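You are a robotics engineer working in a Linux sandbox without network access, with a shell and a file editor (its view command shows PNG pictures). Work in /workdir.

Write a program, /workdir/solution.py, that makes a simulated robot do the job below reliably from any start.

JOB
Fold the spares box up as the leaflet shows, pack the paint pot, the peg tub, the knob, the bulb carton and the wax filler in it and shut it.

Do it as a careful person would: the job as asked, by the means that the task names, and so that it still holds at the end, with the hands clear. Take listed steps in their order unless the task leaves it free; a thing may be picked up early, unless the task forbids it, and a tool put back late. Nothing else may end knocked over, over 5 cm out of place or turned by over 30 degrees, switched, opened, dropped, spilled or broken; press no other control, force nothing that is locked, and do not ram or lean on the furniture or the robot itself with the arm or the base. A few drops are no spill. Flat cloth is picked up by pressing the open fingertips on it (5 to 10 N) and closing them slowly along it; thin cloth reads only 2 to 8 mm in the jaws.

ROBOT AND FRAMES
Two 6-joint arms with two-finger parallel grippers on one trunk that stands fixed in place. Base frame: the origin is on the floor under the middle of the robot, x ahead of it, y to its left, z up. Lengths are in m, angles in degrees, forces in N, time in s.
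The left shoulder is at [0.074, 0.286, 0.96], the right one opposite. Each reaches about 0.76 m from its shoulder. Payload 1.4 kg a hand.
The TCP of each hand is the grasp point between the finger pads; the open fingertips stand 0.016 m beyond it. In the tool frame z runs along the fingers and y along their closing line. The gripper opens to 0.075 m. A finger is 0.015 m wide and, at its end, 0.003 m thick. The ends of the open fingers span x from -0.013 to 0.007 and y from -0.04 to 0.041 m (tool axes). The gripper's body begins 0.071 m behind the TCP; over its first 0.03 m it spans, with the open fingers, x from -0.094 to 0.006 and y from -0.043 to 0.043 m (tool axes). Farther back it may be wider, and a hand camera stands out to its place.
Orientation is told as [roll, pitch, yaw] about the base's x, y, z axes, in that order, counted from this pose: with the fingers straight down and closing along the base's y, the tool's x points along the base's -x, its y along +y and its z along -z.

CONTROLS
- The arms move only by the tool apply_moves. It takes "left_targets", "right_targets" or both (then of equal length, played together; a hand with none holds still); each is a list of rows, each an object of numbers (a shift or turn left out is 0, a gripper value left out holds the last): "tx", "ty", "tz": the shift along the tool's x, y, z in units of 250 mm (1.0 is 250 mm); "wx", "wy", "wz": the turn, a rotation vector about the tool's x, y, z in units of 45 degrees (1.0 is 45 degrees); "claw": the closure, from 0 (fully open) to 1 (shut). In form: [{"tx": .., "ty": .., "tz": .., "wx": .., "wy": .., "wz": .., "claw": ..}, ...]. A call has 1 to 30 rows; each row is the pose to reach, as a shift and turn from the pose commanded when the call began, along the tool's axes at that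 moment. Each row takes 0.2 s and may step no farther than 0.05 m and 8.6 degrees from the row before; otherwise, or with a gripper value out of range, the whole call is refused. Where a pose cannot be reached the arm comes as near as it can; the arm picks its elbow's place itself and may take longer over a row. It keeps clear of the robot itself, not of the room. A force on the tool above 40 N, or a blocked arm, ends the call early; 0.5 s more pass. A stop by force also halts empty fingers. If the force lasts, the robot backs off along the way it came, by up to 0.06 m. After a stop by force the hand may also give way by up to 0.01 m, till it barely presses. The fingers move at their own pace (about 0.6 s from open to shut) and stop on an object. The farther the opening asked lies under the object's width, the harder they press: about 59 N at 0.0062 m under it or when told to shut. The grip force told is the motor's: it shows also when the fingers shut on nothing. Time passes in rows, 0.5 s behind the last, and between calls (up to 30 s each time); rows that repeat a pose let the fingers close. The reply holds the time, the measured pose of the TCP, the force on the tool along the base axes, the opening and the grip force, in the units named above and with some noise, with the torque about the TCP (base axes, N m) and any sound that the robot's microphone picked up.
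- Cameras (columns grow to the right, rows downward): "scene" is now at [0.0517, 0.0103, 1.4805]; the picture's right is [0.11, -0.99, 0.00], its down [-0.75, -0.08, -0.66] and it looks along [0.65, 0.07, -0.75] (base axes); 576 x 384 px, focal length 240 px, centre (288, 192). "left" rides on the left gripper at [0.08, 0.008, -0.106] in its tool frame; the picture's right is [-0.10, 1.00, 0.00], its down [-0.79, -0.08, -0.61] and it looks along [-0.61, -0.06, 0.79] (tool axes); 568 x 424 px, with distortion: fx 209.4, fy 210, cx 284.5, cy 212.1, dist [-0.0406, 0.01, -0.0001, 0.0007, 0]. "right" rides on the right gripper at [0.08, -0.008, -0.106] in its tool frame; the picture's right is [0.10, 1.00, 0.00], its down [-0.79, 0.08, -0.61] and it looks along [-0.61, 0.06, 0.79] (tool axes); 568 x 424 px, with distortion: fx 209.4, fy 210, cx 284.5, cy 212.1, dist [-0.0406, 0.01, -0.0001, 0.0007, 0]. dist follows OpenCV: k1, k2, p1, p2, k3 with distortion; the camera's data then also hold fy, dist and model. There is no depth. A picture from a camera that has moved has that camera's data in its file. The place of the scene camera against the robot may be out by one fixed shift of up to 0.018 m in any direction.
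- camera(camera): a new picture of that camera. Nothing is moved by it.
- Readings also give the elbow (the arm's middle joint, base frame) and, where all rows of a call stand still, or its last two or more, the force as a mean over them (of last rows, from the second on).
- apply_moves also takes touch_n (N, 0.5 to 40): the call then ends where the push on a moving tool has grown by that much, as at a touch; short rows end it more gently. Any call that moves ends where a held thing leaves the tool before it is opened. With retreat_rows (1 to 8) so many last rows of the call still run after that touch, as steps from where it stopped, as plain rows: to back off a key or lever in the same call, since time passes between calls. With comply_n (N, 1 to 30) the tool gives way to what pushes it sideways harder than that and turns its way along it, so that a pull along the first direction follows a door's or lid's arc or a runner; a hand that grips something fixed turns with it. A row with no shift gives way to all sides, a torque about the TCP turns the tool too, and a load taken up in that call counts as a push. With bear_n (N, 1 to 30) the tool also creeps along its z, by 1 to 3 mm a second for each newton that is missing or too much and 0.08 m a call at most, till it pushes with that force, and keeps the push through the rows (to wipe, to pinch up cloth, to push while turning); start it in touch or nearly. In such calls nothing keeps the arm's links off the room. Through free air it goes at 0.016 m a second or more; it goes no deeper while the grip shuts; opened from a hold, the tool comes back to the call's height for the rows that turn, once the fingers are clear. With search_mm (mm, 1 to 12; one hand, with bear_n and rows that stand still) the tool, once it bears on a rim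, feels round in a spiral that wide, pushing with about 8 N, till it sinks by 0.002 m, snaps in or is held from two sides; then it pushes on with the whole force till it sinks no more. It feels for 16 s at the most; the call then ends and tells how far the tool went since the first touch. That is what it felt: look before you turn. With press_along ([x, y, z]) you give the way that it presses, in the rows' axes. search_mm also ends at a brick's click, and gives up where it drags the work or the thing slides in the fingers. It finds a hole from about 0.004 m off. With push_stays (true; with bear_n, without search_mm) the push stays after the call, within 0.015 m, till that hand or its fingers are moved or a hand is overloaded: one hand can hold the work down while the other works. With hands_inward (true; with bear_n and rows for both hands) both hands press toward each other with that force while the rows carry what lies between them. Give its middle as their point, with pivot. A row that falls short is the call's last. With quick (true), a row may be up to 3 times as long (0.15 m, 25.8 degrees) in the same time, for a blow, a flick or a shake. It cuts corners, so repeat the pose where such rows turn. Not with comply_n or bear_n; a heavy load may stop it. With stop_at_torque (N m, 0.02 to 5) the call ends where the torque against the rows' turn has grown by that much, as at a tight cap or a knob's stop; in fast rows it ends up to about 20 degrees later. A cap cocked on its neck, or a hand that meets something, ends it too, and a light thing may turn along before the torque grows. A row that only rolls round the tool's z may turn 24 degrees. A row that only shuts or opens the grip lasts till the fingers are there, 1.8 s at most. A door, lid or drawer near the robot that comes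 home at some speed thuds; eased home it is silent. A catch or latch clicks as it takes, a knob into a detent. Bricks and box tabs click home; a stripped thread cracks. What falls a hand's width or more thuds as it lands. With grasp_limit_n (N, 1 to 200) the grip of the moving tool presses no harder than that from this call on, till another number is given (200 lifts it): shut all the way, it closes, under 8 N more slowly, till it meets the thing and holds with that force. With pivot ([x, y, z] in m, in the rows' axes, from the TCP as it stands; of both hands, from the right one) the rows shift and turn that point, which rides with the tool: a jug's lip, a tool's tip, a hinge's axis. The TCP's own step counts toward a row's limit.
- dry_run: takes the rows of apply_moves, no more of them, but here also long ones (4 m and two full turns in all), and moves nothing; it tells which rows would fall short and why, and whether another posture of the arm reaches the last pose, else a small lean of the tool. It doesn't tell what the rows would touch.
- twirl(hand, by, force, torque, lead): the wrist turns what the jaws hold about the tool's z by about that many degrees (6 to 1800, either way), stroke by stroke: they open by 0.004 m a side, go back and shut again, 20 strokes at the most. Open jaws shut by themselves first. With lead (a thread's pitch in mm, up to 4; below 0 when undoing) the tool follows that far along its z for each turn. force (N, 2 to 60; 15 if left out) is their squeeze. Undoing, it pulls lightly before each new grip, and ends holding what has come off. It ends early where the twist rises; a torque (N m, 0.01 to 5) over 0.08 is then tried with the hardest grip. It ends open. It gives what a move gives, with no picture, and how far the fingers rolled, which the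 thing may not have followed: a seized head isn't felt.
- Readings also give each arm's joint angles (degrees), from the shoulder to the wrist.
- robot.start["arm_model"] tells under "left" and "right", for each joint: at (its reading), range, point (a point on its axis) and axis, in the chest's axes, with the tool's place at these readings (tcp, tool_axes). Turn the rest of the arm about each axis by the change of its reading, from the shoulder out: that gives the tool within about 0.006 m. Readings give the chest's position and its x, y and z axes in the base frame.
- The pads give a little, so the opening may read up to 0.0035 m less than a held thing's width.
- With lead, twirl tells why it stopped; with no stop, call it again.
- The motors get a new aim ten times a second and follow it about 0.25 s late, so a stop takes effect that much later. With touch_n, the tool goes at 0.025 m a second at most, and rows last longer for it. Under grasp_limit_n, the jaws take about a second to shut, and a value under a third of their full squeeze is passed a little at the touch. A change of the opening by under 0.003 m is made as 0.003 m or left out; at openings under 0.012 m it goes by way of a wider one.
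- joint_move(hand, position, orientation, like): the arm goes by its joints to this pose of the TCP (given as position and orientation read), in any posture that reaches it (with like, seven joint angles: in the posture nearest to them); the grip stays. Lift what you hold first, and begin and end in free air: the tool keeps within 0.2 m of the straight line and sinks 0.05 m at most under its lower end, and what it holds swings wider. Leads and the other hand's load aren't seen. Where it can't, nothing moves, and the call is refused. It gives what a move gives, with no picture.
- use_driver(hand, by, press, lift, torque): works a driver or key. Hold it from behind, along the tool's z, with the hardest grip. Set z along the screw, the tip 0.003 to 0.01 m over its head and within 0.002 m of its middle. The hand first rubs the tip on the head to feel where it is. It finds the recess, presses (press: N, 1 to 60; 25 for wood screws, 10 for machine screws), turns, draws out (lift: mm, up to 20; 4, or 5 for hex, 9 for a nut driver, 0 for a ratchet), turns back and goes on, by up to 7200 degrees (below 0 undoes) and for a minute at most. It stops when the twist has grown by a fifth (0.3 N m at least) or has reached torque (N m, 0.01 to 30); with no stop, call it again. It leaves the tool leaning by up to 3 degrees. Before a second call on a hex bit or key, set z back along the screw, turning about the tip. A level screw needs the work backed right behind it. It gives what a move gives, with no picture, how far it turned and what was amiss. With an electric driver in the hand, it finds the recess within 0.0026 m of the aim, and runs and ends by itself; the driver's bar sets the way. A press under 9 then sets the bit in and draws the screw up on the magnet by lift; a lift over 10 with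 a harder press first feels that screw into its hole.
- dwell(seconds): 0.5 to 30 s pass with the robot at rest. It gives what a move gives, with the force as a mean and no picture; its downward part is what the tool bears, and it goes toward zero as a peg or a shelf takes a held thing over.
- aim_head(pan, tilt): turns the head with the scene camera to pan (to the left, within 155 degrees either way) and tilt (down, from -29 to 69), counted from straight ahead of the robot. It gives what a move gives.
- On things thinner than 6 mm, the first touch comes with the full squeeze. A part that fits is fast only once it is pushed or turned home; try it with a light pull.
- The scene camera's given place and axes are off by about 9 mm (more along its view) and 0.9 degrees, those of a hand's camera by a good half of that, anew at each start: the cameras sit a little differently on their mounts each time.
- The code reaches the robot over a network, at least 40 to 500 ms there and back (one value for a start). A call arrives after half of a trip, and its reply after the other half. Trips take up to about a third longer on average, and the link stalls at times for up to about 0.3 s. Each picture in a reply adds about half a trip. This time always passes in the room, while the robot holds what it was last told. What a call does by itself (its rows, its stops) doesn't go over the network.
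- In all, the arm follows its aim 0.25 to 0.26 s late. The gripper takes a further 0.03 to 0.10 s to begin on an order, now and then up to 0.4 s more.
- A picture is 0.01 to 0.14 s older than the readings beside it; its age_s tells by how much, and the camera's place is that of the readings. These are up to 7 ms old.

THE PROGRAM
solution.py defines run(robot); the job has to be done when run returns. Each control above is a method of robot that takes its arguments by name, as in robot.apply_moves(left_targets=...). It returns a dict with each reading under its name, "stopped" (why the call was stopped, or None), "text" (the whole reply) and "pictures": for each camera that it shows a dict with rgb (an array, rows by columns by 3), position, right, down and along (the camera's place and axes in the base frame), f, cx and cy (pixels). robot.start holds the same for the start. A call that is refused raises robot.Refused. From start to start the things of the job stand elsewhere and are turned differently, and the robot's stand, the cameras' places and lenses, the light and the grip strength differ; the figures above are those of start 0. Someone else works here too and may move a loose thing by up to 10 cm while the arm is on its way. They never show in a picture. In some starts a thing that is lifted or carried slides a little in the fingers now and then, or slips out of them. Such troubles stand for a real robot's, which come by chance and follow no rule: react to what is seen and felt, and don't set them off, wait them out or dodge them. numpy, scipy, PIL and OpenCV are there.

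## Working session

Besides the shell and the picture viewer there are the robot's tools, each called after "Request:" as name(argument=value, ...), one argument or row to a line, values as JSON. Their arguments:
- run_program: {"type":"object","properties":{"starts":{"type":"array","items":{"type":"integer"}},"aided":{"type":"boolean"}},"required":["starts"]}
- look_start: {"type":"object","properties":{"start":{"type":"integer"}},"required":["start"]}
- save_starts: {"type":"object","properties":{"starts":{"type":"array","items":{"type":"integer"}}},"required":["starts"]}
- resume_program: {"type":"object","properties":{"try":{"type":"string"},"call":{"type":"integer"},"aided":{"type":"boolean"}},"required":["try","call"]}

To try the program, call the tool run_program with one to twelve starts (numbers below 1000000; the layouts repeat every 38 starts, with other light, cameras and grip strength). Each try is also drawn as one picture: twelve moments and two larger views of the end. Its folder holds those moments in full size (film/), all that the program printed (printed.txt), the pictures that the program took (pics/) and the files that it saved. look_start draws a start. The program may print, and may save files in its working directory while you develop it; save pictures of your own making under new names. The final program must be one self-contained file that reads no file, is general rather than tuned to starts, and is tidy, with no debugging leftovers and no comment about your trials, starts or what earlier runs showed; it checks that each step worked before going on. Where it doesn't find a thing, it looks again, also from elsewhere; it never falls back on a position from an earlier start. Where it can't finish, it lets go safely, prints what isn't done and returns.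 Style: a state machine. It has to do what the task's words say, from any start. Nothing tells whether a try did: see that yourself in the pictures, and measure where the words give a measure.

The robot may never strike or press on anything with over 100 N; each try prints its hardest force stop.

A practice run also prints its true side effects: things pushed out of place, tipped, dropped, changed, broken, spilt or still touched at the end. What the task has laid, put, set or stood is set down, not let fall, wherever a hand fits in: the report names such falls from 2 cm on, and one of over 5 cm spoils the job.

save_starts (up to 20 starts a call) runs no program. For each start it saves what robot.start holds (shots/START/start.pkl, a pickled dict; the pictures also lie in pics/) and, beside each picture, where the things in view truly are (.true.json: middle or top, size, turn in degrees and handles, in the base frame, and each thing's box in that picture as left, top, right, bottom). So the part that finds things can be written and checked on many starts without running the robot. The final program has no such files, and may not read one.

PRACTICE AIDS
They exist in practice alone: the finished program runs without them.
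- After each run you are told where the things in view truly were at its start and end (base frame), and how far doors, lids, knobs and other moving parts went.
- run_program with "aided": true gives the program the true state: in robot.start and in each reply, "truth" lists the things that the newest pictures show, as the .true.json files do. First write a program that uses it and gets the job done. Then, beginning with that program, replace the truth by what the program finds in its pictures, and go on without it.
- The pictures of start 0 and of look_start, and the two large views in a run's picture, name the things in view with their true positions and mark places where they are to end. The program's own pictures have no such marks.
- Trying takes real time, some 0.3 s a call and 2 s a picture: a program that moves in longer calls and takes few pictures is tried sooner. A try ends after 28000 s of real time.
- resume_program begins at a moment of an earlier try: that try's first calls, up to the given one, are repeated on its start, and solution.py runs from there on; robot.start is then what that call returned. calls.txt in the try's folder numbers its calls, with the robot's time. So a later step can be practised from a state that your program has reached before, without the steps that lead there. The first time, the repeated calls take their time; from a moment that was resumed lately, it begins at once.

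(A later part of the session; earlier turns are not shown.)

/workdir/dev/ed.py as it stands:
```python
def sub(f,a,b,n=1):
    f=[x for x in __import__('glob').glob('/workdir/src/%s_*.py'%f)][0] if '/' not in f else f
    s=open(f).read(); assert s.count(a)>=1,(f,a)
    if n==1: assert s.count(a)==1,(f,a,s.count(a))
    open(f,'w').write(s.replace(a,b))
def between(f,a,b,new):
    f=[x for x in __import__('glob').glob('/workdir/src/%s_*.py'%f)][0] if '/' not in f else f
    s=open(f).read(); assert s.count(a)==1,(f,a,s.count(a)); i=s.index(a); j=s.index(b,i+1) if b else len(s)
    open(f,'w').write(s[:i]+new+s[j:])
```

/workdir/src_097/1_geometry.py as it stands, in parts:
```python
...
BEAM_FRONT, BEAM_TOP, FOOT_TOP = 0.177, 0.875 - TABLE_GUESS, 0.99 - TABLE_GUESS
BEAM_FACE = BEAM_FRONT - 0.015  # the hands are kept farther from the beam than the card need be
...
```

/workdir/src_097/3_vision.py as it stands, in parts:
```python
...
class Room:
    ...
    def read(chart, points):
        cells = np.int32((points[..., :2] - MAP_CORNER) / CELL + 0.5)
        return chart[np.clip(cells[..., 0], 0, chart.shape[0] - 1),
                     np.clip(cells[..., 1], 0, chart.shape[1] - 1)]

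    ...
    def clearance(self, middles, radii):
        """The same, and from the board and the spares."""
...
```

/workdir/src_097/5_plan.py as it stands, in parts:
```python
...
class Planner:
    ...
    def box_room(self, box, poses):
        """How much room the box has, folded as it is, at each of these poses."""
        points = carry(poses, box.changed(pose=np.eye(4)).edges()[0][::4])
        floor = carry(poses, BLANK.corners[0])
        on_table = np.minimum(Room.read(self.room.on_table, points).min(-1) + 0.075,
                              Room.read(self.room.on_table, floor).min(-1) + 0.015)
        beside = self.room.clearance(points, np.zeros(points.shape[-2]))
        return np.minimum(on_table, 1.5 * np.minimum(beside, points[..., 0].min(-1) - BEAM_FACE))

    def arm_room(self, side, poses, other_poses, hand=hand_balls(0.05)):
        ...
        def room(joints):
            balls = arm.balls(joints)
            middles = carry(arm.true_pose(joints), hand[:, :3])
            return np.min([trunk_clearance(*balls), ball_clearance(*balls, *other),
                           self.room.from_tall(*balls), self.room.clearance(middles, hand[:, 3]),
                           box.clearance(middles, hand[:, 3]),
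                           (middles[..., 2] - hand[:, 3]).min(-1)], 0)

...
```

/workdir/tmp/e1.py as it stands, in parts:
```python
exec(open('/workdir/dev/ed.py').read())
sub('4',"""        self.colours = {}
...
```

```bash
cd /workdir; dev/lg 098 | tail -25 | cut -c1-200; grep -n "^==\|inspect" runs/097_start82/log.txt | sed -n '18,44p' | cut -c1-170
```

```text
  #927 push lever:99 R lag[-27  -1   6] g50 F[-5 -2  5]   LFE=98 WT=27 RFE=95
  #929 push lever:99 R lag[-22   0  10] g50 F[-2 -1  5]   WT=38 RFE=97
  #931 push lever:99 R lag[-17   2  15] g50 F[-4  0  5]   LFE=100 WT=45
  #933 push lever:99 R lag[-10   4  19] g50 F[0 0 5]   WT=56 RFE=101
  #935 push lever:99 R lag[ 0  6 19] g50 F[-2  0  6]   WT=71 RS=86
  #937 push lever:99 R lag[14  8 25] g50 F[-1  0  6]   LFE=93 WT=84 RS=89
  #939 push lever:99 R lag[27 10 27] g50 F[0 0 7]   LFE=90 WT=97 RFE=95
  #941 push lever:99 R lag[38 13 29] g50 F[0 1 8]   IW=24 RS=92
  #943 push lever:99 R lag[44 14 29] g51 F[1 0 7]   IW=31
  #945 push lever:99 R lag[49 16 29] g51 F[4 2 7] (0.416 0.129 22.4)  IW=37 RFE=92
  #947 jaws roll_front:21 R lag[50 17 28] g30 F[2 1 6] (0.410 0.126 20.2)  IW=40
  #949 push press:68 R lag[15 11 21] g30 F[2 3 4]   IW=50
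  #951 jaws roll_front:21 R lag[13 11 20] g23 F[-2 -1  6]   WT=94 IW=64
  #953 push press:68 R lag[16 11 20] g22 F[-1  1  6]   RFE=90
  #962 grip click_inne:31 R lag[ 1 -1  0] g8 F[ 0 -1  0] (0.418 0.132 21.5)  WT=71 IW=109 RS=88
  #964 jaws click_inne:33 R lag[ 4 -1  1] g26 F[-2 -1  0] (0.414 0.131 20.3)  FW=88 WT=73 IW=81
  #968 push press:68 R lag[9 1 7] g26 F[ 0 -1  0] (0.412 0.130 19.7)  WT=75
  #972 jaws pinch:34 R lag[ 4 -2  1] g8 F[0 0 0] (0.416 0.134 21.0) tilt 1 FW=90 WT=69 IW=111
  #974 jaws click_inne:36 R lag[ 1 -2  1] g9 F[0 1 1]   
  #978 push press:68 R lag[47 31 52] g9 F[ 0  1 14]   WT=77 IW=104
  #979 apply_moves  heard: click, click
  #980 push press:68 R lag[56 36 58] g9 F[-2  0 18]   WT=80 IW=100
  #982 move click_inne:41 R lag[ 0 -3 -1] g9 F[ 2  2 -1] (0.411 0.133 21.0)  
 inspect #994 (0.411 0.133 21.0) err -2 0 -0.1   
END #994 t=1807 cpu=3
23:== right back ear #274 t=592 (0.417 -0.006 -0.9) 0 20
24: inspect #301 (0.421 -0.008 -1.0) err -3 2 0.1  RBE=82 
26: inspect #317 (0.388 -0.044 0.2) err -2 1 0.3   
27:== left back ear #317 t=693 (0.386 -0.042 0.5) 0 20
28: inspect #344 (0.389 -0.040 0.2) err -2 1 0.3   
29:== front wall #344 t=758 (0.387 -0.039 0.4) -1 0.09 -15
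30: inspect #369 (0.321 -0.075 32.5) err -4 -3 -0.1 tilt 22 LFE=80(+10) FW=29 LBE=81(-19) WT=1(+56) BW=22(-25) RS=64(-5) RFE=81(-43) RBE=80(-17) 
33: inspect #385 (0.347 -0.085 11.8) err -5 1 0.3   
35: inspect #401 (0.457 -0.047 7.5) err -3 1 0.3  BW=19 
36:== inner wall #401 t=916 (0.454 -0.045 7.8) -1 10 0
42: inspect #464 (0.444 -0.013 5.7) err -7 2 0.7  LFE=90 LS=89 FW=90 WT=80 IW=99 RS=89 RFE=90 
45: inspect #481 (0.333 0.112 71.6) err -3 2 0.1   
46:== lid flap #481 t=1066 (0.330 0.114 71.7) 30 1 ('front', 0)
49: inspect #511 (0.333 0.110 71.3) err -3 3 0.1  BW=10 TK=68 
51: inspect #527 (0.382 -0.082 48.4) err -2 1 0.5   
52:== left lid wing #527 t=1169 (0.379 -0.081 48.9) 30 0 ('front', 0)
54: inspect #558 (0.382 -0.085 48.5) err -4 1 0.5  BW=15 LW=53 
56: inspect #574 (0.368 0.031 -39.4) err -2 1 0.1   
57:== right lid wing #574 t=1274 (0.366 0.032 -39.4) 30 0 ('front', 0)
59: inspect #604 (0.366 0.037 -39.4) err -3 0 -0.0  RW=53 
60:== right lid wing further #604 t=1340 (0.363 0.038 -39.4) 1 38
64:== recover #617 t=1377
65: inspect #629 (0.365 0.039 -39.0) err -3 1 0.1  RW=73 
66:== right lid wing further #629 t=1407 (0.362 0.040 -38.9) 1 30
68: inspect #647 (0.368 0.040 -38.5) err -4 1 0.3   
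69:== right lid wing further #647 t=1453 (0.364 0.041 -38.2) 1 30
71: inspect #665 (0.369 0.044 -37.6) err -3 1 -0.1  RW=73(+10) 
```

```bash
cd /workdir; dev/build resume=097_start82:481 until=packing
```

```text
/workdir/runs/097_start82/state_481.pkl fold
```

Request:
resume_program(
  try="097_start82",
  call=481,
  aided=true,
)

```text
start 82: the program ran to its end; ended at 1608 s after 239 calls; force stops 0; side effects: none; picture: runs/099_start82/film.png
truly, at the start (base frame, m): spares box middle [0.36, 0.024, 0.741], turned -104.0 degrees; paint pot middle [0.669, -0.222, 0.77], turned -80.0 degrees; spares box inside top [0.362, 0.024, 0.743], turned -104.0 degrees; peg tub middle [0.662, -0.309, 0.765], turned -80.0 degrees; knob middle [0.583, -0.238, 0.766], turned -80.0 degrees; bulb carton middle [0.568, -0.324, 0.768], turned -72.0 degrees; wax filler middle [0.485, -0.276, 0.762], turned -85.0 degrees; spares box front wall middle [0.263, 0.049, 0.741], turned to -0.0 degrees (shut 90.0, open 0.0); spares box wall top middle [0.237, 0.056, 0.741], turned to -0.0 degrees (shut 90.0, open 0.0); spares box inner wall middle [0.211, 0.063, 0.741], turned to -0.0 degrees (shut 90.0, open 0.0); spares box right front ear middle [0.229, -0.076, 0.741], turned to -0.0 degrees (shut 90.0, open 0.0); spares box right side middle [0.328, -0.102, 0.741], turned to 0.0 degrees (shut 90.0, open 0.0); spares box right back ear middle [0.424, -0.126, 0.741], turned to 0.0 degrees (shut 90.0, open 0.0); spares box left front ear middle [0.293, 0.176, 0.741], turned to -0.0 degrees (shut 90.0, open 0.0); spares box back wall middle [0.457, 0.0, 0.741], turned to -0.0 degrees (shut 90.0, open 0.0); spares box left side middle [0.392, 0.151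, 0.741], turned to 0.0 degrees (shut 90.0, open 0.0)
truly, at the end (base frame, m): spares box middle [0.378, 0.116, 0.741], turned -109.0 degrees; paint pot middle [0.669, -0.222, 0.77], turned -80.0 degrees; spares box inside top [0.38, 0.116, 0.743], turned -109.0 degrees; peg tub middle [0.662, -0.309, 0.765], turned -80.0 degrees; knob middle [0.583, -0.238, 0.766], turned -80.0 degrees; bulb carton middle [0.568, -0.324, 0.768], turned -72.0 degrees; wax filler middle [0.485, -0.276, 0.762], turned -85.0 degrees; spares box left side middle [0.414, 0.217, 0.765], turned to 88.8 degrees (shut 90.0, open 0.0); spares box wall top middle [0.309, 0.141, 0.789], turned to 78.9 degrees (shut 90.0, open 0.0); spares box front wall middle [0.306, 0.142, 0.765], turned to 89.5 degrees (shut 90.0, open 0.0); spares box inner wall middle [0.312, 0.139, 0.767], turned to 100.0 degrees (shut 90.0, open 0.0)
truly, parts that move: spares box front wall turns from 90 (shut) to 0 (open) degrees: -0 at the start, -0 to 90.7 on the way, 89.5 at the end; spares box wall top turns from 90 (shut) to 0 (open) degrees: -0 at the start, -0.1 to 96.8 on the way, 78.9 at the end; spares box inner wall turns from 90 (shut) to 0 (open) degrees: -0 at the start, -0 to 107.5 on the way, 100 at the end; spares box right front ear turns from 90 (shut) to 0 (open) degrees: -0 at the start, -0.9 to 138.8 on the way, 89.6 at the end; spares box right side turns from 90 (shut) to 0 (open) degrees: 0 at the start, 0 to 134.9 on the way, 88.8 at the end; spares box right back ear turns from 90 (shut) to 0 (open) degrees: 0 at the start, -1.5 to 138.1 on the way, 84.2 at the end; spares box left front ear turns from 90 (shut) to 0 (open) degrees: -0 at the start, -1 to 138.6 on the way, 89.6 at the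 end; spares box back wall turns from 90 (shut) to 0 (open) degrees: -0 at the start, -0.1 to 75.4 on the way, 37.6 at the end
```

```bash
cd /workdir; dev/lg 099 | cut -c1-200
```

```text
--- runs/099_start82
== lid flap #482 t=1068 (0.330 0.114 71.7) 30 1 ('front', 0)
 look #490 (0.333 0.112 71.5) err -5 3 -0.0   
 inspect #512 (0.334 0.114 71.3) err -2 2 -0.1  TK=69 LBE=81 BW=14 
  choose left lid wing room 28 (0.401 -0.083 48) 30 0 ('front', 0)
 inspect #528 (0.400 -0.083 48.4) err -2 1 0.5   
== left lid wing #528 t=1173 (0.398 -0.082 48.8) 30 0 ('front', 0)
 inspect #558 (0.410 -0.082 48.3) err -3 2 0.4  LW=52 
  choose right lid wing room 28 (0.382 -0.026 8) 30 0 ('front', 0)
 look #561 (0.410 -0.083 48.2) err -1 -1 0.5  LBE=82(-5) 
 inspect #574 (0.383 -0.030 7.9) err -5 1 0.2   
== right lid wing #574 t=1276 (0.379 -0.029 8.2) 30 0 ('front', 0)
 inspect #604 (0.389 -0.027 9.7) err -5 0 0.2  RW=54 
  choose left lid wing room 28 (0.289 0.031 8) 1 30
 look #607 (0.389 -0.026 9.8) err -4 0 0.2   
 inspect #620 (0.290 0.027 7.8) err -5 2 0.2   
== left lid wing further #620 t=1378 (0.285 0.029 8.0) 1 30
 inspect #637 (0.296 0.027 8.2) err -5 2 0.2  LW=86 
  choose right lid wing room 28 (0.307 0.089 -16) 1 30
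 inspect #653 (0.309 0.085 -16.0) err -2 1 0.2   
== right lid wing further #653 t=1457 (0.307 0.087 -15.9) 1 30
 inspect #670 (0.310 0.082 -15.6) err -2 2 0.3  RW=87 
  choose room 28 (0.382 0.089 -24) -1 20 0 0.04
 look #673 (0.310 0.082 -15.6) err -3 0 0.5   
 inspect #686 (0.381 0.092 -24.3) err -4 2 0.1   
== back wall #686 t=1542 (0.377 0.093 -24.2) -1 20 0 0.04
 look #690 (0.381 0.092 -24.1) err -1 1 -0.5  RW=87(+6) 
 inspect #720 (0.388 0.096 -21.0) err -6 2 0.3  RBE=84(-3) LBE=84 BW=38(-4) 
END #720 t=1607 cpu=43
```

```bash
cd /workdir; cat src/1_geometry.py; grep -n BEAM src/*.py; cat tmp/d4.py | head -30; python3 tmp/d4.py | tail -40
```

```text
"""Fold the spares box as the leaflet shows, pack the five spares in it and shut it.

Lengths are in metres and angles in degrees; a pose is a 4 x 4 matrix. There are three frames:
  work frame  the robot's base frame, lowered so that z = 0 is the table top
  box frame   the middle of the box's floor, x towards the lid, y towards its left side
  hand frame  the tool's axes, midway between the fingertips
"""
import collections
import contextlib
import copy
import itertools
import re
from functools import partial

import cv2
import numpy as np
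from numpy.linalg import inv, norm
from scipy.optimize import least_squares, minimize
from scipy.sparse import csr_matrix
from scipy.sparse.csgraph import dijkstra
from scipy.spatial import cKDTree
from scipy.spatial.transform import Rotation

X, Y, Z = np.eye(3)
LEFT, RIGHT = 1, -1
DOWN = np.diag([-1.0, 1.0, -1.0, 1.0])  # a hand with its fingers straight down, closing along y
TABLE_GUESS = 0.74  # a common bench height; calibration measures the rest


class Setback(Exception):
    """A step did not go as it should. The hands let go and the job is looked at afresh."""


# ---------------------------------------------------------------------------------------------
# Poses
# ---------------------------------------------------------------------------------------------

def shift(x=0.0, y=0.0, z=0.0):
    offset = np.stack(np.broadcast_arrays(x, y, z), -1)
    pose = np.tile(np.eye(4), offset.shape[:-1] + (1, 1))
    pose[..., :3, 3] = offset
    return pose


def turn(axis, degrees, about=(0.0, 0.0, 0.0)):
    angle = np.radians(degrees)[..., None, None]
    skew = np.cross(np.eye(3), axis)
    rotation = np.eye(3) + np.sin(angle) * skew + (1 - np.cos(angle)) * (skew @ skew)
    pose = np.tile(np.eye(4), np.shape(degrees) + (1, 1))
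    pose[..., :3, :3] = rotation
    pose[..., :3, 3] = about - rotation @ about
    return pose


def placed(x, y, yaw):
    """A pose flat on the table."""
    return shift(x, y) @ turn(Z, yaw)


def place_of(pose):
    """The x, y and yaw of a pose that is flat on the table."""
    return np.array([pose[0, 3], pose[1, 3], np.degrees(np.arctan2(pose[1, 0], pose[0, 0]))])


def pose_from(vector):
    """A pose from a shift and a rotation vector in radians."""
    pose = shift(*vector[:3])
    pose[:3, :3] = Rotation.from_rotvec(vector[3:]).as_matrix()
    return pose


def vector_from(pose):
    return np.r_[pose[:3, 3], Rotation.from_matrix(pose[:3, :3]).as_rotvec()]


def carry(pose, points):
    """Points given in a pose's frame, in the frame that the pose is given in."""
    return points @ np.swapaxes(pose[..., :3, :3], -1, -2) + pose[..., None, :3, 3]


def raised(pose, height):
    return shift(z=height) @ pose


def backed(pose, distance):
    """A hand pose drawn back along the fingers."""
    return pose @ shift(z=-distance)


def span(first, last, step=8.0):
    return np.linspace(first, last, int(np.ceil(abs(last - first) / step)) + 1)


def wrap(degrees, period=360.0):
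    return (degrees + period / 2) % period - period / 2


def unit(vectors):
    return vectors / (norm(vectors, axis=-1, keepdims=True) + 1e-12)


def dot(vectors, others):
    return (vectors * others).sum(-1)


def cos_sin(degrees):
    return np.cos(np.radians(degrees)), np.sin(np.radians(degrees))


# ---------------------------------------------------------------------------------------------
# The arms
# ---------------------------------------------------------------------------------------------

FULL_GAP = 0.075
TIP_FROM_TCP = shift(z=0.016)
UPPER_ARM, FOREARM, FOREARM_DROP, WRIST = 0.264, 0.245, 0.06, 0.074
TIP_FROM_WRIST = np.array([0.044, 0.0, 0.1823])
WRIST_TO_TOOL = np.array([[0, 0, 1, 0], [0, 1, 0, 0], [-1, 0, 0, 0], [0, 0, 0, 1.0]])
JOINT_RANGE = np.array([[-148, -88, 2, -88, 2, -118], [173, 118, 175, 88, 178, 118.0]])
EASY_RANGE = JOINT_RANGE + [[1, 1, 22, 1, 1, 1], [-1] * 6]  # nor is the elbow quite straight
BEAM_FRONT, BEAM_TOP, FOOT_TOP = 0.177, 0.875 - TABLE_GUESS, 0.99 - TABLE_GUESS
BEAM_FACE = BEAM_FRONT - 0.015  # the hands are kept farther from the beam than the card need be
JOINT_STIFFNESS = np.radians([80, 80, 80, 10, 10, 10])  # N m for each degree
METRES_PER_DEGREE = 0.0025  # weighs the room left in a joint against a clearance

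# Balls (x, y, z, radius) in the hand frame: the gripper's body, the wrist and the camera.
HAND_BALLS = np.array([
    [-0.020, -0.022, -0.108, 0.028], [-0.020, 0.022, -0.108, 0.028],
    [-0.068, -0.022, -0.108, 0.028], [-0.068, 0.022, -0.108, 0.028],
    [-0.044, 0.0, -0.150, 0.035], [-0.044, 0.0, -0.195, 0.038],
    [0.040, 0.0, -0.130, 0.012], [0.085, 0.0, -0.128, 0.026]])
# One finger: x, distance outward from its pad, z, radius.
FINGER_BALLS = np.array([
    [-0.001, 0.001, -0.003, 0.004], [-0.005, 0.002, -0.015, 0.007], [0.0, 0.003, -0.032, 0.007],
    [-0.022, 0.004, -0.032, 0.009], [-0.002, 0.008, -0.058, 0.010], [-0.042, 0.008, -0.058, 0.012]])
FINGER_HULL = np.array([
    [0.007, 0, 0.002], [-0.01, 0, 0.002], [0.007, 0.005, 0.002], [-0.01, 0.005, 0.002],
    [0.009, -0.001, -0.085], [0.009, 0.026, -0.085], [-0.08, 0, -0.085], [-0.08, 0.02, -0.085]])

# The errors of an arm's readings, with the mean and spread expected of each.
ERROR_MEAN = np.r_[[0] * 6, 0, 2, 2, 5, 5, 12, 0, 0, -0.0035, 0, -0.017, 0, [0] * 6]
ERROR_SPREAD = np.r_[[2.3] * 6,  # joint offsets
                     0.1, 4, 4, 5, 6, 6,  # sag, in degrees for each metre of the hand's lever
                     [0.006] * 3, 0.01, 0.01, 0.001,  # the arm's foot
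                     [0.005] * 3, [0.006] * 3]  # the camera's mount


def hand_balls(gap):
    fingers = [FINGER_BALLS * [1, way, 1, 1] + [0, way * gap / 2, 0, 0] for way in (1, -1)]
    return np.vstack(fingers + [HAND_BALLS])


class Arm:
    """Closed-form kinematics of one arm, and what lies between its readings and the truth."""

    def __init__(self, side):
        self.side = side
        self.name = 'left' if side == LEFT else 'right'
        self.foot = np.array([0.06, 0.3 * side, 0.96 - TABLE_GUESS])
        self.axes = np.array([-side * Z, Y, Y, Y, side * Z, -side * Z])
        self.set_errors(ERROR_MEAN, np.eye(4))

    def set_errors(self, errors, stand):
        self.offsets, self.sag = errors[:6], errors[6:12]
        self.stand = stand @ shift(*self.foot) @ pose_from(errors[12:18]) @ shift(*-self.foot)
        self.mount = pose_from(errors[18:])

    def links(self, joints):
        """The frames of the six joints, and that of the hand."""
        seats = (shift(*self.foot), shift(x=0.02), shift(z=UPPER_ARM),
                 shift(FOREARM, 0, FOREARM_DROP), shift(x=WRIST), WRIST_TO_TOOL)
        angles = np.moveaxis(joints - np.array([0, 0, 90, 0, 90, 0]), -1, 0)
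        frames, frame = [], np.eye(4)
        for seat, axis, angle in zip(seats, self.axes, angles):
            frame = frame @ seat @ turn(axis, angle)
            frames.append(frame)
        return frames + [frame @ shift(*TIP_FROM_WRIST)]

    def solve(self, pose):
        """The joint angles for a hand pose, and how far the arm is from full stretch."""
        wrist = pose[..., :3, 3] - pose[..., :3, :3] @ TIP_FROM_WRIST - self.foot
        ahead = unit(wrist * [1, 1, 0])
        across = np.cross(Z, ahead)
        tool_x, fingers = pose[..., :3, 0], pose[..., :3, 2]
        dip = np.arctan2(-fingers[..., 2], (fingers * ahead).sum(-1))
        swing = np.arcsin(np.clip((fingers * across).sum(-1), -1, 1))
        out = (wrist * ahead).sum(-1) - 0.02 - WRIST * np.cos(dip)
        up = wrist[..., 2] + WRIST * np.sin(dip)
        a, b, c = UPPER_ARM, np.hypot(FOREARM, FOREARM_DROP), np.hypot(out, up)
        at_shoulder = np.arccos(np.clip((a * a + c * c - b * b) / (2 * a * c), -1, 1))
        at_elbow = np.arccos(np.clip((a * a + b * b - c * c) / (2 * a * b), -1, 1))
        shoulder = np.pi / 2 - np.arctan2(up, out) - at_shoulder
        elbow = np.pi / 2 + np.arctan2(FOREARM_DROP, FOREARM) - at_elbow
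        unrolled = -ahead * np.sin(dip)[..., None] - Z * np.cos(dip)[..., None]
        roll = np.arctan2((tool_x * np.cross(fingers, unrolled)).sum(-1),
                          (tool_x * unrolled).sum(-1))
        joints = [-self.side * np.arctan2(ahead[..., 1], ahead[..., 0]), shoulder,
                  elbow + np.pi / 2, dip - shoulder - elbow, np.pi / 2 + self.side * swing,
                  -self.side * roll]
        return np.degrees(np.stack(joints, -1)), a + b - c

    def torques(self, joints, force, point=(0.0, 0.0, 0.0)):
        """The torques about the joints of a force at a point of the hand."""
        *frames, hand = self.links(joints)
        point = carry(hand, np.array([point]))[..., 0, :]
        return np.stack([(np.cross(frame[..., :3, :3] @ axis, point - frame[..., :3, 3]) * force).sum(-1)
                         for frame, axis in zip(frames, self.axes)], -1)

    def misreading(self, joints):
        """By how much the joints truly stand off these readings."""
        return self.offsets + self.sag * self.torques(joints, -Z, (-0.03, 0.0, -0.126))

    def true_pose(self, joints):
        return self.stand @ self.links(joints + self.misreading(joints))[-1]

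    def joints_for(self, pose):
        """The readings at which the hand truly is at a pose."""
        joints = self.solve(inv(self.stand) @ pose)[0]
        return joints - self.misreading(joints - self.offsets)

    def nearest_joints(self, pose):
        """The readings for a pose, or for a slightly different one if it is just out of reach."""
        def misfit(joints):
            return vector_from(inv(pose) @ self.true_pose(joints)) / np.repeat([0.012, 0.35], 3)

        joints = self.joints_for(pose)
        if (joints == np.clip(joints, *EASY_RANGE)).all():
            return joints
        fit = least_squares(misfit, np.clip(joints, *EASY_RANGE), bounds=EASY_RANGE, ftol=1e-4)
        if norm(fit.fun) > 1:
            raise Setback(f'the {self.name} hand cannot reach')
        return fit.x

    def pushing(self, pose, force):
        """Where to aim the soft arm so that the fingertips stay at a pose and push with a force."""
        joints = self.nearest_joints(pose)
        return self.true_pose(joints + self.torques(joints, force) / JOINT_STIFFNESS)

    def digging(self, poses, ways):
        """How hard fingertips that rub these ways over the table are dug into it by friction, as
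        the joints give. Near 1 they jam."""
        joints = self.reach(poses)[0]
        lifting = self.torques(joints, Z) / JOINT_STIFFNESS
        return dot(lifting, self.torques(joints, ways)) / dot(lifting, self.torques(joints, Z))

    def reach(self, pose):
        """Rough readings for a pose, and the room that is left in the joints and in stretch."""
        joints, stretch = self.solve(inv(self.stand) @ pose)
        joints = joints - self.offsets
        to_stop = np.minimum(joints - JOINT_RANGE[0], JOINT_RANGE[1] - joints).min(-1)
        return joints, np.minimum(to_stop * METRES_PER_DEGREE, 1.5 * stretch)

    def balls(self, joints):
        """The middles and radii of balls that cover the hand and the forearm."""
        frames = self.links(joints)
        hand = np.vstack([[0.0, 0.0, -0.02, 0.02], HAND_BALLS])
        forearm = np.array([[0.0, 0, 0, 0.055], [0.08, 0, 0.055, 0.04], [0.16, 0, 0.06, 0.035],
                            [FOREARM, 0, FOREARM_DROP, 0.04]])
        middles = [carry(frames[-1], hand[:, :3]), carry(frames[2], forearm[:, :3])]
        return np.concatenate(middles, -2), np.r_[hand[:, 3], forearm[:, 3]]


def trunk_clearance(middles, radii):
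    """How far balls are from the beam that carries the arms and from the arms' feet."""
    x, y, z = np.moveaxis(middles, -1, 0)
    beam = np.hypot(np.maximum(x - BEAM_FRONT, 0), np.maximum(z - BEAM_TOP, 0))
    foot = np.hypot(np.maximum(np.hypot(x - 0.06, abs(y) - 0.3) - 0.075, 0),
                    np.maximum(z - FOOT_TOP, 0))
    return (np.minimum(beam, foot) - radii).min(-1)


def ball_clearance(middles, radii, other_middles, other_radii):
    apart = norm(middles[..., :, None, :] - other_middles[..., None, :, :], axis=-1)
    return (apart - radii[:, None] - other_radii).min((-1, -2))


src/1_geometry.py:121:BEAM_FRONT, BEAM_TOP, FOOT_TOP = 0.177, 0.875 - TABLE_GUESS, 0.99 - TABLE_GUESS
src/1_geometry.py:122:BEAM_FACE = BEAM_FRONT - 0.015  # the hands are kept farther from the beam than the card need be
src/1_geometry.py:266:    beam = np.hypot(np.maximum(x - BEAM_FRONT, 0), np.maximum(z - BEAM_TOP, 0))
src/3_vision.py:87:        over_beam = points + (eye - points) * np.clip(BEAM_TOP / eye[2], 0, 1)
src/3_vision.py:89:                   & (np.minimum(points[:, 0], over_beam[:, 0]) > BEAM_FRONT + 0.025)
src/5_plan.py:167:        return np.minimum(on_table, 1.5 * np.minimum(beside, points[..., 0].min(-1) - BEAM_FACE))
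src/8_packer.py:33:        weights = (likely & (away < within) & (MAP_POINTS[..., 0] > BEAM_FRONT)) / (1 + (away / 0.15) ** 2)
exec(open('dev/off.py').read())
for d in sorted(glob.glob('runs/0[89][379]_*')):
    L=open(d+'/log.txt').read().split('\n'); out=[]
    for i,l in enumerate(L):
        m=re.match(r'== (left|right) side #\d+ t=\d+ \((.*?)\) (.*)',l)
        if not m: continue
        if any(re.search(r' [LR]S=[5-9]\d',x) for x in L[:i]): break
        side=1 if m[1]=='left' else -1; P=placed(*map(float,m[2].split())); pts=Box(np.eye(4)).edges()[0]; worst=[]
        for a in (0,10,20,30,40,50):
            q=carry(P@turn(X,-side*a,(0,side*SIDE_Y,0)),pts); q=q[q[:,2]<.14]; worst.append(q[:,0].min())
        nxt=next((x for x in L[i+1:] if x.startswith(('==','Setback'))),'')
        out.append('%s %s %s %s'%(m[1][0],m[3].replace(' ',','),np.int32(np.array(worst)[[0,2,4]]*1e3),'FAIL' if nxt.startswith('Setback') else 'ok'))
    print(d[5:],' | '.join(out[:3]))
083_start12 l -5,0.04,30,0.035 [176 175 175] FAIL | r 38,0,0,0.035 [158 163 177] FAIL | l 20,0,40,0 [236 235 235] FAIL
083_start19 r 38,0,15,0.035 [147 152 164] FAIL | r 38,0,0,0 [147 152 164] ok
083_start20 r 38,-0.04,0,0.035 [155 161 179] ok
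083_start30 r 38,-0.04,15,0.035 [166 170 183] FAIL | r 38,-0.04,0,0 [166 170 183] FAIL | r 38,-0.04,0,0.035 [165 169 182] FAIL
083_start31 l 20,0,15,0 [197 198 199] ok
083_start36 r 30,0,0,0.035 [179 191 219] ok
087_start12 
089_start40 l 20,0,40,0.035 [231 231 231] ok
089_start41 l 20,0,40,-0.045 [233 233 232] FAIL | l 30,0,40,-0.045 [233 232 232] FAIL | l 20,0.04,40,-0.045 [234 233 233] ok
089_start43 r 38,-0.04,30,0.035 [222 229 248] ok
089_start45 r 20,0.04,15,0.035 [179 180 183] ok
089_start50 r 38,0,0,0.035 [131 138 159] FAIL | r 38,0,15,0.035 [136 143 164] FAIL | r 30,-0.04,15,0.035 [153 161 183] ok
089_start53 l 30,0,15,0 [228 228 228] ok
089_start61 l 20,0,30,0 [266 266 266] ok
089_start62 l 20,0,30,-0.045 [259 259 259] ok
089_start64 r 30,-0.04,15,0 [206 212 229] ok
089_start68 r 38,-0.04,15,0.035 [142 148 163] FAIL | r 38,-0.04,0,0 [144 150 165] FAIL | r 38,-0.04,0,0.035 [143 149 164] FAIL
089_start71 r 38,0,15,0.035 [139 147 169] FAIL | r 38,0,0,0 [142 149 171] FAIL | r 38,0,15,0.035 [141 149 171] FAIL
089_start74 l 20,0.04,30,-0.045 [257 256 255] ok
093_start43 
097_start106 r 38,-0.04,15,0.035 [163 169 185] FAIL | r 38,-0.04,0,0 [165 171 187] FAIL | r 38,-0.04,0,0.035 [165 171 187] FAIL
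097_start109 r 30,-0.04,15,0.035 [177 184 204] ok
097_start110 l 20,0,30,-0.045 [254 253 252] ok
097_start76 l 20,0,15,0 [224 224 224] ok
097_start77 r 30,-0.04,15,0 [183 188 202] ok
097_start80 r 20,0,15,0.035 [186 189 197] ok
097_start82 l 30,0,15,0 [224 224 225] ok
097_start84 l 20,0,30,0 [239 239 238] ok
097_start85 l 20,0.04,40,0 [231 230 229] ok
097_start86 l 20,0.04,30,-0.045 [237 236 235] ok
097_start87 l 20,0,40,0 [228 227 227] ok
097_start89 l 20,0,15,0 [212 212 211] ok
099_start82 
```

```bash
cd /workdir; python3 - <<'EOF'
exec(open('/workdir/dev/ed.py').read())
sub('1',"BEAM_FACE = BEAM_FRONT - 0.015  # the hands are kept farther from the beam than the card need be\n","")
sub('5',"""        beside = self.room.clearance(points, np.zeros(points.shape[-2]))
        return np.minimum(on_table, 1.5 * np.minimum(beside, points[..., 0].min(-1) - BEAM_FACE))
""","""        beside = np.minimum(self.room.clearance(points, np.zeros(points.shape[-2])),
                            points[..., 0].min(-1) - BEAM_FRONT)
        return np.minimum(on_table, 1.5 * (beside + 0.004))
""")
EOF
dev/build; (OMP_NUM_THREADS=1 python3 tmp/p1.py 30 5 20 > tmp/o1.txt 2>&1 &  OMP_NUM_THREADS=1 python3 tmp/p1.py 33 26 36 > tmp/o2.txt 2>&1; wait); cut -c1-420 tmp/o1.txt tmp/o2.txt; cat src/3_vision.py
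```

```text
fine:
30: RBE 3, RW 3, TK 2, BW 4, 
5: right side further 28!no hand can , 
20: left side further 26!no hand can , RBE 9, TK 10, RW 8, 
fine: 36
33: RW 1, 
26: LID 10, 
# ---------------------------------------------------------------------------------------------
# Seeing the box
# ---------------------------------------------------------------------------------------------

CARD_WARMTH = 0.1  # log(green / blue) of card above that of the table
EDGE_WIDTH = 3  # pixels on each side of an edge that are compared


def sample(image, pixels):
    pixels = pixels.astype(np.float32).reshape(len(pixels), -1, 2)
    return cv2.remap(image, pixels, None, cv2.INTER_LINEAR, borderMode=cv2.BORDER_REPLICATE)


class Picture:
    """One picture, with its camera's pose in the work frame."""

    def __init__(self, data, pose, joints=None):
        self.pose, self.joints = pose, joints
        self.focal = np.array([data['f'], data.get('fy', data['f'])])
        self.centre = np.array([data['cx'], data['cy']])
        self.distortion = data.get('dist', [0.0] * 5)
        self.rgb = cv2.GaussianBlur(data['rgb'].astype(np.float32), (0, 0), 0.7)
        red, green, blue = np.moveaxis(np.log(self.rgb + 4), -1, 0)
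        self.warmth, self.redness, self.light = green - blue, red - green, (red + green + blue) / 3
        self.colours = self.cardness = self.hidden = None
        self.fingers = np.zeros(self.light.shape, bool)

    def project(self, points, pose=None):
        local = carry(inv(self.pose if pose is None else pose), points)
        x, y = np.moveaxis(local[..., :2] / np.maximum(local[..., 2:], 1e-3), -1, 0)
        k1, k2, p1, p2, k3 = self.distortion
        r = np.minimum(x * x + y * y, 4)
        scale = 1 + r * (k1 + r * (k2 + r * k3))
        bent = np.stack([x * scale + 2 * p1 * x * y + p2 * (r + 2 * x * x),
                         y * scale + p1 * (r + 2 * y * y) + 2 * p2 * x * y], -1)
        return self.centre + self.focal * bent

    def shows(self, pixels, border=4):
        return ((pixels > border) & (pixels < np.array(self.light.shape[::-1]) - border)).all(-1)

    def silhouette(self, points):
        """The pixels that a convex body covers."""
        corners = cv2.convexHull(np.int32(np.clip(self.project(points), -2000, 2000)))
        return cv2.fillConvexPoly(np.zeros(self.light.shape, np.uint8), corners, 1) > 0

    def sum_over(self, row_sums, points):
        """The sum of an image over a convex body's silhouette, from the sums along its rows."""
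        corners = cv2.convexHull(self.project(points).astype(np.float32))[:, 0]
        sides = np.roll(corners, -1, 0) - corners
        along = corners[:, None] + sides[:, None] * (np.arange(8)[:, None] + 0.5) / 8 - [0.5, 0]
        return sample(row_sums, along).mean(1) @ sides[:, 1]

    def card_colours(self, blank):
        """The warmth, brightness and redness of the card, taken from the flat blank."""
        middle = np.array(list(itertools.product(span(-0.12, 0.26, 0.01), span(-0.08, 0.08, 0.01), [0])))
        pixels = self.project(carry(blank.pose, middle))
        pixels = pixels[self.shows(pixels)]
        values = np.array([sample(image, pixels) for image in (self.warmth, self.light, self.redness)])
        return np.median(values[:, values[1] > np.percentile(values[1], 80) - 0.3], 1)

    def set_colours(self, colours):
        """Tell card from table, and mask what is neither. All things look warmer in the shade."""
        self.colours = colours
        shade = np.maximum(colours[1] - self.light, 0)
        cardness = (self.warmth - colours[0]) / CARD_WARMTH + 1 - shade
        self.cardness = np.clip(cardness, 0, 1).astype(np.float32)
        self.hidden = cv2.dilate(np.float32(cv2.blur(cardness, (3, 3)) < -0.95), np.ones((5, 5)))
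        return self

    def expected_edges(self, box, pose):
        """The edges of the box that should show: card against table, or lit against shaded.
        Inner corners are left out, as shadows lie along them."""
        points, outward, normals = box.edges()
        eye = pose[:3, 3]
        distance = norm(points - eye, axis=1)
        sight = (points - eye) / distance[:, None]
        tangents = np.cross(outward, normals)
        across = unit(np.cross(sight, tangents))
        across *= np.sign(dot(across, outward) + 1e-9)[:, None]
        corners = points + normals * np.sign(dot(across, normals))[:, None] * CARD / 2
        step = (CARD + 1.5 * distance / self.focal[0])[:, None]
        behind = box.first_hit(eye, corners + across * step)[0]
        faces, outline = box.frames()[behind], behind < 0
        lit = (np.sign(dot(faces[:, :3, 2], sight)) * faces[:, 2, 2]
               - np.sign(dot(normals, sight)) * normals[:, 2])
        apart = abs(dot(corners - faces[:, :3, 3], faces[:, :3, 2]) - CARD / 2)
        over_beam = points + (eye - points) * np.clip(BEAM_TOP / eye[2], 0, 1)
        visible = (((1 - box.first_hit(eye, points)[1]) * distance < 0.006)
                   & (np.minimum(points[:, 0], over_beam[:, 0]) > BEAM_FRONT + 0.025)
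                   & self.shows(self.project(points, pose)) & (sight @ pose[:3, 2] > 0.3))
        keep = visible & (outline | (abs(lit) > 0.35) & (apart > 0.006))
        return (np.where(outline[:, None], corners, points)[keep], tangents[keep], across[keep],
                np.where(outline, 0, np.sign(lit))[keep], BLANK.edge_panels[keep])

    def match(self, box, pose, reach):
        """Look for the expected edges within so many metres of where they should be."""
        points, tangents, across, shading, panels = self.expected_edges(box, pose)
        if not len(points):
            return None
        pixels = self.project(points, pose)
        slopes = np.stack([self.project(points + 1e-4 * axis, pose) - pixels
                           for axis in (X, Y, Z)], -1) / 1e-4
        normals = unit(np.einsum('nij,nj->ni', slopes, tangents))[:, ::-1] * [1, -1]
        normals *= np.sign(np.einsum('ni,nij,nj->n', normals, slopes, across))[:, None]
        slopes = np.einsum('ni,nij->nj', normals, slopes)
        window = np.clip(reach * norm(slopes, axis=1), 1.5, 30)
        half = int(window.max()) + 2
        steps = np.arange(-half - EDGE_WIDTH, half + EDGE_WIDTH + 1)
        lines = pixels[:, None] + normals[:, None] * steps[:, None]
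        values = np.where(shading[:, None] == 0, sample(self.cardness, lines),
                          shading[:, None] * sample(self.light, lines) / 0.3).astype(np.float32)
        kernel = np.r_[[1.0] * EDGE_WIDTH, 0, [-1.0] * EDGE_WIDTH][None] / EDGE_WIDTH
        inner = slice(EDGE_WIDTH, -EDGE_WIDTH)
        hidden = cv2.filter2D(sample(self.hidden, lines), -1, abs(kernel))[:, inner] > 0.01
        response = cv2.filter2D(values, -1, kernel)[:, inner]
        before, peak, after = response[:, :-2], response[:, 1:-1], response[:, 2:]
        found = np.where((peak >= before) & (peak >= after) & ~hidden[:, 1:-1],
                         np.clip(peak, 0, 1), 0)
        offsets = (np.arange(1 - half, half)
                   + 0.5 * (before - after) / np.minimum(before - 2 * peak + after, -1e-6))
        worth = found * np.exp(-0.5 * (np.clip(offsets, -99, 99) / window[:, None]) ** 2)
        best = np.arange(len(points)), worth.argmax(1)
        return dict(points=points, panels=panels, slopes=slopes, window=window,
                    offsets=offsets[best], found=(found[best] > 0.45) & (worth[best] > 0.05),
                    worth=worth[best], open=~hidden[:, half], outline=shading == 0)


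def edge_jacobians(box, eye, match):
    """How the matched edges move in the picture with the box's place, the creases and the camera."""
    points, slopes = match['points'], match['slopes']
    frames = box.frames()
    axes = np.einsum('pij,pj->pi', frames[:, :3, :3], BLANK.axes)
    pivots = carry(frames, BLANK.pivots[:, None])[:, 0]
    turns = (np.cross(axes, points[:, None] - pivots) * slopes[:, None]).sum(-1)
    of_box = np.c_[slopes[:, :2], np.radians(turns) * BLANK.carried_by[match['panels']]]
    return of_box, -np.c_[slopes, np.cross(points - eye, slopes)]


def nudged(pose, vector):
    """A camera's pose after a small shift and a small turn about its own place."""
    return shift(*pose[:3, 3]) @ pose_from(vector) @ shift(*-pose[:3, 3]) @ pose


def fit_box(box, pictures, box_slack, camera_slacks, reaches):
    """Fit the box's place and creases, and each camera's pose, to the edges in the pictures.

    The slacks say how far each may be off: x, y, yaw and the creases; each camera's shift and turn.
    Returns the box, the cameras' poses and the information that the edges gave on all of these.
    """
    size = len(box_slack)
    prior = np.diag(np.r_[box_slack, np.repeat(camera_slacks, 3)] ** -2.0)
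    change, information = np.zeros(len(prior)), np.zeros_like(prior)

    def state():
        angles = {name: box.angles[name] + by for name, by in zip(BLANK.names[1:], change[3:])}
        poses = [nudged(picture.pose, by) for picture, by in zip(pictures, change[size:].reshape(-1, 6))]
        return Box(placed(*place_of(box.pose) + change[:3]), angles), poses

    for reach in reaches:
        now, poses = state()
        rows, offsets, spreads = [np.zeros((0, len(prior)))], [[]], [[]]
        for k, (picture, pose) in enumerate(zip(pictures, poses)):
            match = picture.match(now, pose, reach)
            if match is None:
                continue
            row = np.zeros((len(match['points']), len(prior)))
            row[:, :size], row[:, size + 6 * k:size + 6 * k + 6] = edge_jacobians(now, pose[:3, 3], match)
            found = match['found']
            rows.append(row[found])
            offsets.append(match['offsets'][found])
            spreads.append(np.maximum(match['window'] / 4, np.where(match['outline'], 0.7, 1.0))[found])
        rows, offsets, spreads = map(np.concatenate, (rows, offsets, spreads))
        step = np.zeros(len(prior))
        for _ in range(6):
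            weights = 0.5 / (spreads ** 2 + (offsets - rows @ step) ** 2)
            information = rows.T @ (rows * weights[:, None])
            step = np.linalg.solve(information + prior, rows.T @ (weights * offsets) - prior @ change)
        change += step
    return *state(), information


def agreement(box, pictures, poses, reach=0.002):
    """For each panel, how many of its edge points are borne out, and how many should be."""
    tally = np.zeros((2, len(BLANK.names)))
    for picture, pose in zip(pictures, poses):
        match = picture.match(box, pose, reach)
        if match is not None:
            seen = match['open']
            tally += [np.bincount(match['panels'][seen], counts[seen], len(BLANK.names))
                      for counts in (np.minimum(match['worth'] / 0.7, 1), np.ones(len(seen)))]
    return tally


OWN_CAMERA, OTHER_CAMERA = (0.0007, 0.002), (0.003, 0.006)  # slack of a camera's shift and turn
CHAINS = [('back wall', 'lid'), ('front wall', 'wall top', 'inner wall')] + [
    (name,) for name in BLANK.names if name.startswith(('left', 'right', 'lid '))]


class Sighting:
    """The box as it suits some pictures best, starting from a guess that is not far off."""

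    def __init__(self, guess, pictures, camera_slacks=(OTHER_CAMERA,) * 3, doubt=1.0):
        self.pictures = pictures
        creases = [1e-3 if guess.is_locked(name) else 8 if guess.angles[name] > 3 else 2
                   for name in BLANK.names[1:]]
        reaches = [reach for reach in (0.03, 0.02, 0.012, 0.007) if reach < 0.035 * doubt]
        slack = np.r_[np.array([0.02, 0.02, 6]) * doubt, np.array(creases) * np.sqrt(doubt)]
        self.box, self.poses, _ = fit_box(guess, pictures, slack, camera_slacks, reaches + [0.004, 0.003])
        self.found, self.expected = agreement(self.box, pictures, self.poses)
        self.share = self.found.sum() / max(self.expected.sum(), 1)
        self.merit = self.found.sum() - 0.45 * self.expected.sum()

    def belies(self, chain):
        """Whether one of these panels is not seen where it should be."""
        panels = [BLANK.names.index(name) for name in chain]
        return (self.found < 0.62 * self.expected - 2)[panels].any()

    def rescanned(self, chain):
        """The best sighting over all the angles that a chain of creases may have."""
        def merit(box):
            found, expected = agreement(box, self.pictures, self.poses, 0.006 * len(chain)).sum(1)
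            return found - 0.45 * expected

        grid = itertools.product(*(span(0, 110 if len(chain) == 1 else 92, 3 + 5 * len(chain)) for _ in chain))
        guesses = sorted((self.box.changed(dict(zip(chain, angles))) for angles in grid), key=merit)
        best = max((Sighting(guess, self.pictures) for guess in guesses[-1 - len(chain):]),
                   key=lambda sighting: sighting.merit)
        return best if best.merit > self.merit + 5 else self


# ---------------------------------------------------------------------------------------------
# The table and what stands on it
# ---------------------------------------------------------------------------------------------

CELL = 0.005
MAP_CORNER = np.array([0.0, -0.7])
MAP_POINTS = np.stack(np.meshgrid(np.arange(0, 1.0, CELL), np.arange(-0.7, 0.8, CELL), [0.0],
                                  indexing='ij'), -1)[:, :, 0]
WORK_AREA = (abs(MAP_POINTS[..., 0] - 0.45) < 0.25) & (abs(MAP_POINTS[..., 1]) < 0.42)
BOARD_HEIGHT, TALL_HEIGHT = 0.012, 0.27
VIEW_STARTS = 0.22  # nearer than this, the beam hides the table from the scene camera


def from_above(picture, image, height=0.0):
    """An image of this picture as a map of the plane at that height."""
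    return sample(image, picture.project(MAP_POINTS + height * Z))


def distance_to(mask):
    """A map of the distance to a region; inside of it, less than zero."""
    outside, inside = (cv2.distanceTransform(np.uint8(part), cv2.DIST_L2, 5) for part in (~mask, mask))
    return np.where(mask, 0.5 - inside, outside - 0.5) * CELL


def opened(mask, size):
    disc = cv2.getStructuringElement(cv2.MORPH_ELLIPSE, (size, size))
    return cv2.morphologyEx(mask.astype(np.uint8), cv2.MORPH_OPEN, disc) > 0


def largest_part(mask):
    count, labels, stats, _ = cv2.connectedComponentsWithStats(mask.astype(np.uint8))
    return labels == 1 + stats[1:, 4].argmax() if count > 1 else mask


def hull_of(mask):
    filled = np.zeros(mask.shape, np.uint8)
    if mask.any():
        cv2.fillConvexPoly(filled, cv2.convexHull(cv2.findNonZero(mask.astype(np.uint8))), 1)
    return filled > 0


def search_box(picture, box, ignore, yaws):
    """Where on the table the outline of the box, folded as it is, suits the scene picture best."""
    card = from_above(picture, picture.cardness) * ~ignore
    eye, middle, size = picture.pose[:3, 3], box.pose[:2, 3], 80
    found = []
    for yaw in yaws:
        shape = np.zeros((2 * size + 1, 2 * size + 1), np.uint8)
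        for frame, corners in zip(box.changed(pose=placed(*middle, yaw)).frames(), BLANK.corners):
            corners = carry(frame, corners)
            on_table = eye[:2] + (corners - eye)[:, :2] * eye[2] / (eye[2] - corners[:, 2:])
            cv2.fillPoly(shape, [np.int32((on_table - middle)[:, ::-1] / CELL + size + 0.5)], 1)
        shape = shape.astype(np.float32)
        scores = cv2.filter2D(card, -1, 1.1 * shape - cv2.GaussianBlur(shape, (0, 0), 3))
        best = np.where(WORK_AREA, scores, -np.inf).argmax()
        found.append((scores.flat[best], *MAP_POINTS.reshape(-1, 3)[best, :2], yaw))
    return box.changed(pose=placed(*max(found)[1:]))


def find_box(guess, pictures, doubtful=None):
    """The box in a scene picture and others, even if it was moved or a fold is not as expected."""
    sighting = Sighting(guess, pictures)
    if sighting.share < 0.75:
        scene, yaw = pictures[0], place_of(guess.pose)[2]
        far = norm(MAP_POINTS - guess.pose[:3, 3], axis=-1) > 0.45
        moved = search_box(scene, guess, far, span(yaw - 60, yaw + 60, 4))
        sighting = max(sighting, Sighting(moved, pictures), key=lambda sighting: sighting.merit)
    for chain in CHAINS:
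        if not guess.is_locked(chain[0]) and (doubtful in chain or sighting.belies(chain)):
            sighting = sighting.rescanned(chain)
    return sighting


def search_blank(picture):
    """The flat blank in a first scene picture, whose colours are set on the way."""
    warmth, redness, light = (from_above(picture, image)
                              for image in (picture.warmth, picture.redness, picture.light))
    bright = WORK_AREA & (light > np.percentile(light[WORK_AREA], 75) - 0.2)
    card = bright & (warmth > np.percentile(warmth[bright], 70))
    picture.set_colours([np.median(image[card]) for image in (warmth, light, redness)])
    board = (redness > picture.colours[2] + 0.04) | (light < picture.colours[1] - 0.3)
    blank = search_box(picture, Box(placed(0.4, 0.0, 0.0)), board, range(-180, 180, 4))
    picture.set_colours(picture.card_colours(blank))
    return blank


def table_looks(picture, box):
    """Maps of what a scene picture shows: bare table, white, brown, and the box."""
    warmth, redness, light = (from_above(picture, image)
                              for image in (picture.warmth, picture.redness, picture.light))
    cardness = (warmth - picture.colours[0]) / CARD_WARMTH + 1
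    light, redness = light - picture.colours[1], redness - picture.colours[2]
    in_view = picture.shows(picture.project(MAP_POINTS)) & (MAP_POINTS[..., 0] > VIEW_STARTS)
    on_box = box.first_hit(picture.pose[:3, 3], MAP_POINTS.reshape(-1, 3))[0] >= 0
    return (in_view & (abs(cardness) < 0.55) & (light > -0.55),
            in_view & (cardness < -0.6) & (light > -0.15),
            in_view & (cardness > 0.3) & (redness > 0.04),
            in_view & (distance_to(on_box.reshape(light.shape)) < 0.014))


def parts_with(mask, marks):
    """The connected parts of a mask that hold many marks, the one with the most first."""
    count, labels = cv2.connectedComponents(mask.astype(np.uint8))
    marked = np.bincount(labels.ravel(), (marks & mask).ravel(), count)
    return [labels == k for k in np.argsort(-marked) if marked[k] > 200]


class Room:
    """Maps of the table top, the board and the things that stand tall on the table."""

    def __init__(self, picture, blank):
        wood, _, _, card = table_looks(picture, blank)
        free = largest_part(opened(wood | card, 5))
        top = hull_of(opened(free & wood, 5) | in_box(blank, MAP_POINTS))
        first_row = int(VIEW_STARTS / CELL) + 2
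        top[:first_row] = top[first_row]
        self.on_table = -distance_to(top)
        self.board, self.tall = np.zeros((2,) + top.shape, bool)
        self.spares = {}  # the poses of those that are not in the box
        self.update(picture, blank)

    def update(self, picture, box):
        """Map the things on the table anew. What the box hides is taken to be as it was."""
        wood, white, brown, hidden = table_looks(picture, box)
        white = np.where(hidden, self.tall, white & (self.on_table > -0.15))
        brown = np.where(hidden, self.board, brown) & (self.on_table > 0)
        bare = largest_part(opened(np.where(hidden, ~self.board & ~self.tall, wood), 5))
        things = (self.on_table > 0) & ~bare & (MAP_POINTS[..., 0] > VIEW_STARTS)
        boards = parts_with(opened(things, 5), brown)
        self.board = hull_of(boards[0]) if boards else self.board
        self.to_board = distance_to(self.board)
        parts = parts_with(opened((things | white) & (self.to_board > 0.03), 7), white)
        self.tall = np.any([hull_of(part) for part in parts], 0) if parts else self.tall
        self.to_tall = distance_to(self.tall)

    @staticmethod
    def read(chart, points):
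        cells = np.int32((points[..., :2] - MAP_CORNER) / CELL + 0.5)
        return chart[np.clip(cells[..., 0], 0, chart.shape[0] - 1),
                     np.clip(cells[..., 1], 0, chart.shape[1] - 1)]

    def from_tall(self, middles, radii):
        """How far balls (..., balls, 3) are from what stands tall."""
        apart = np.maximum(self.read(self.to_tall, middles), middles[..., 2] - TALL_HEIGHT)
        return (apart - radii).min(-1)

    def clearance(self, middles, radii):
        """The same, and from the board and the spares."""
        board = np.maximum(self.read(self.to_board, middles), middles[..., 2] - BOARD_HEIGHT)
        apart = np.minimum((board - radii).min(-1), self.from_tall(middles, radii))
        for name, pose in self.spares.items():
            apart = np.minimum(apart, SPARES[name].clearance(pose, middles, radii))
        return apart
```

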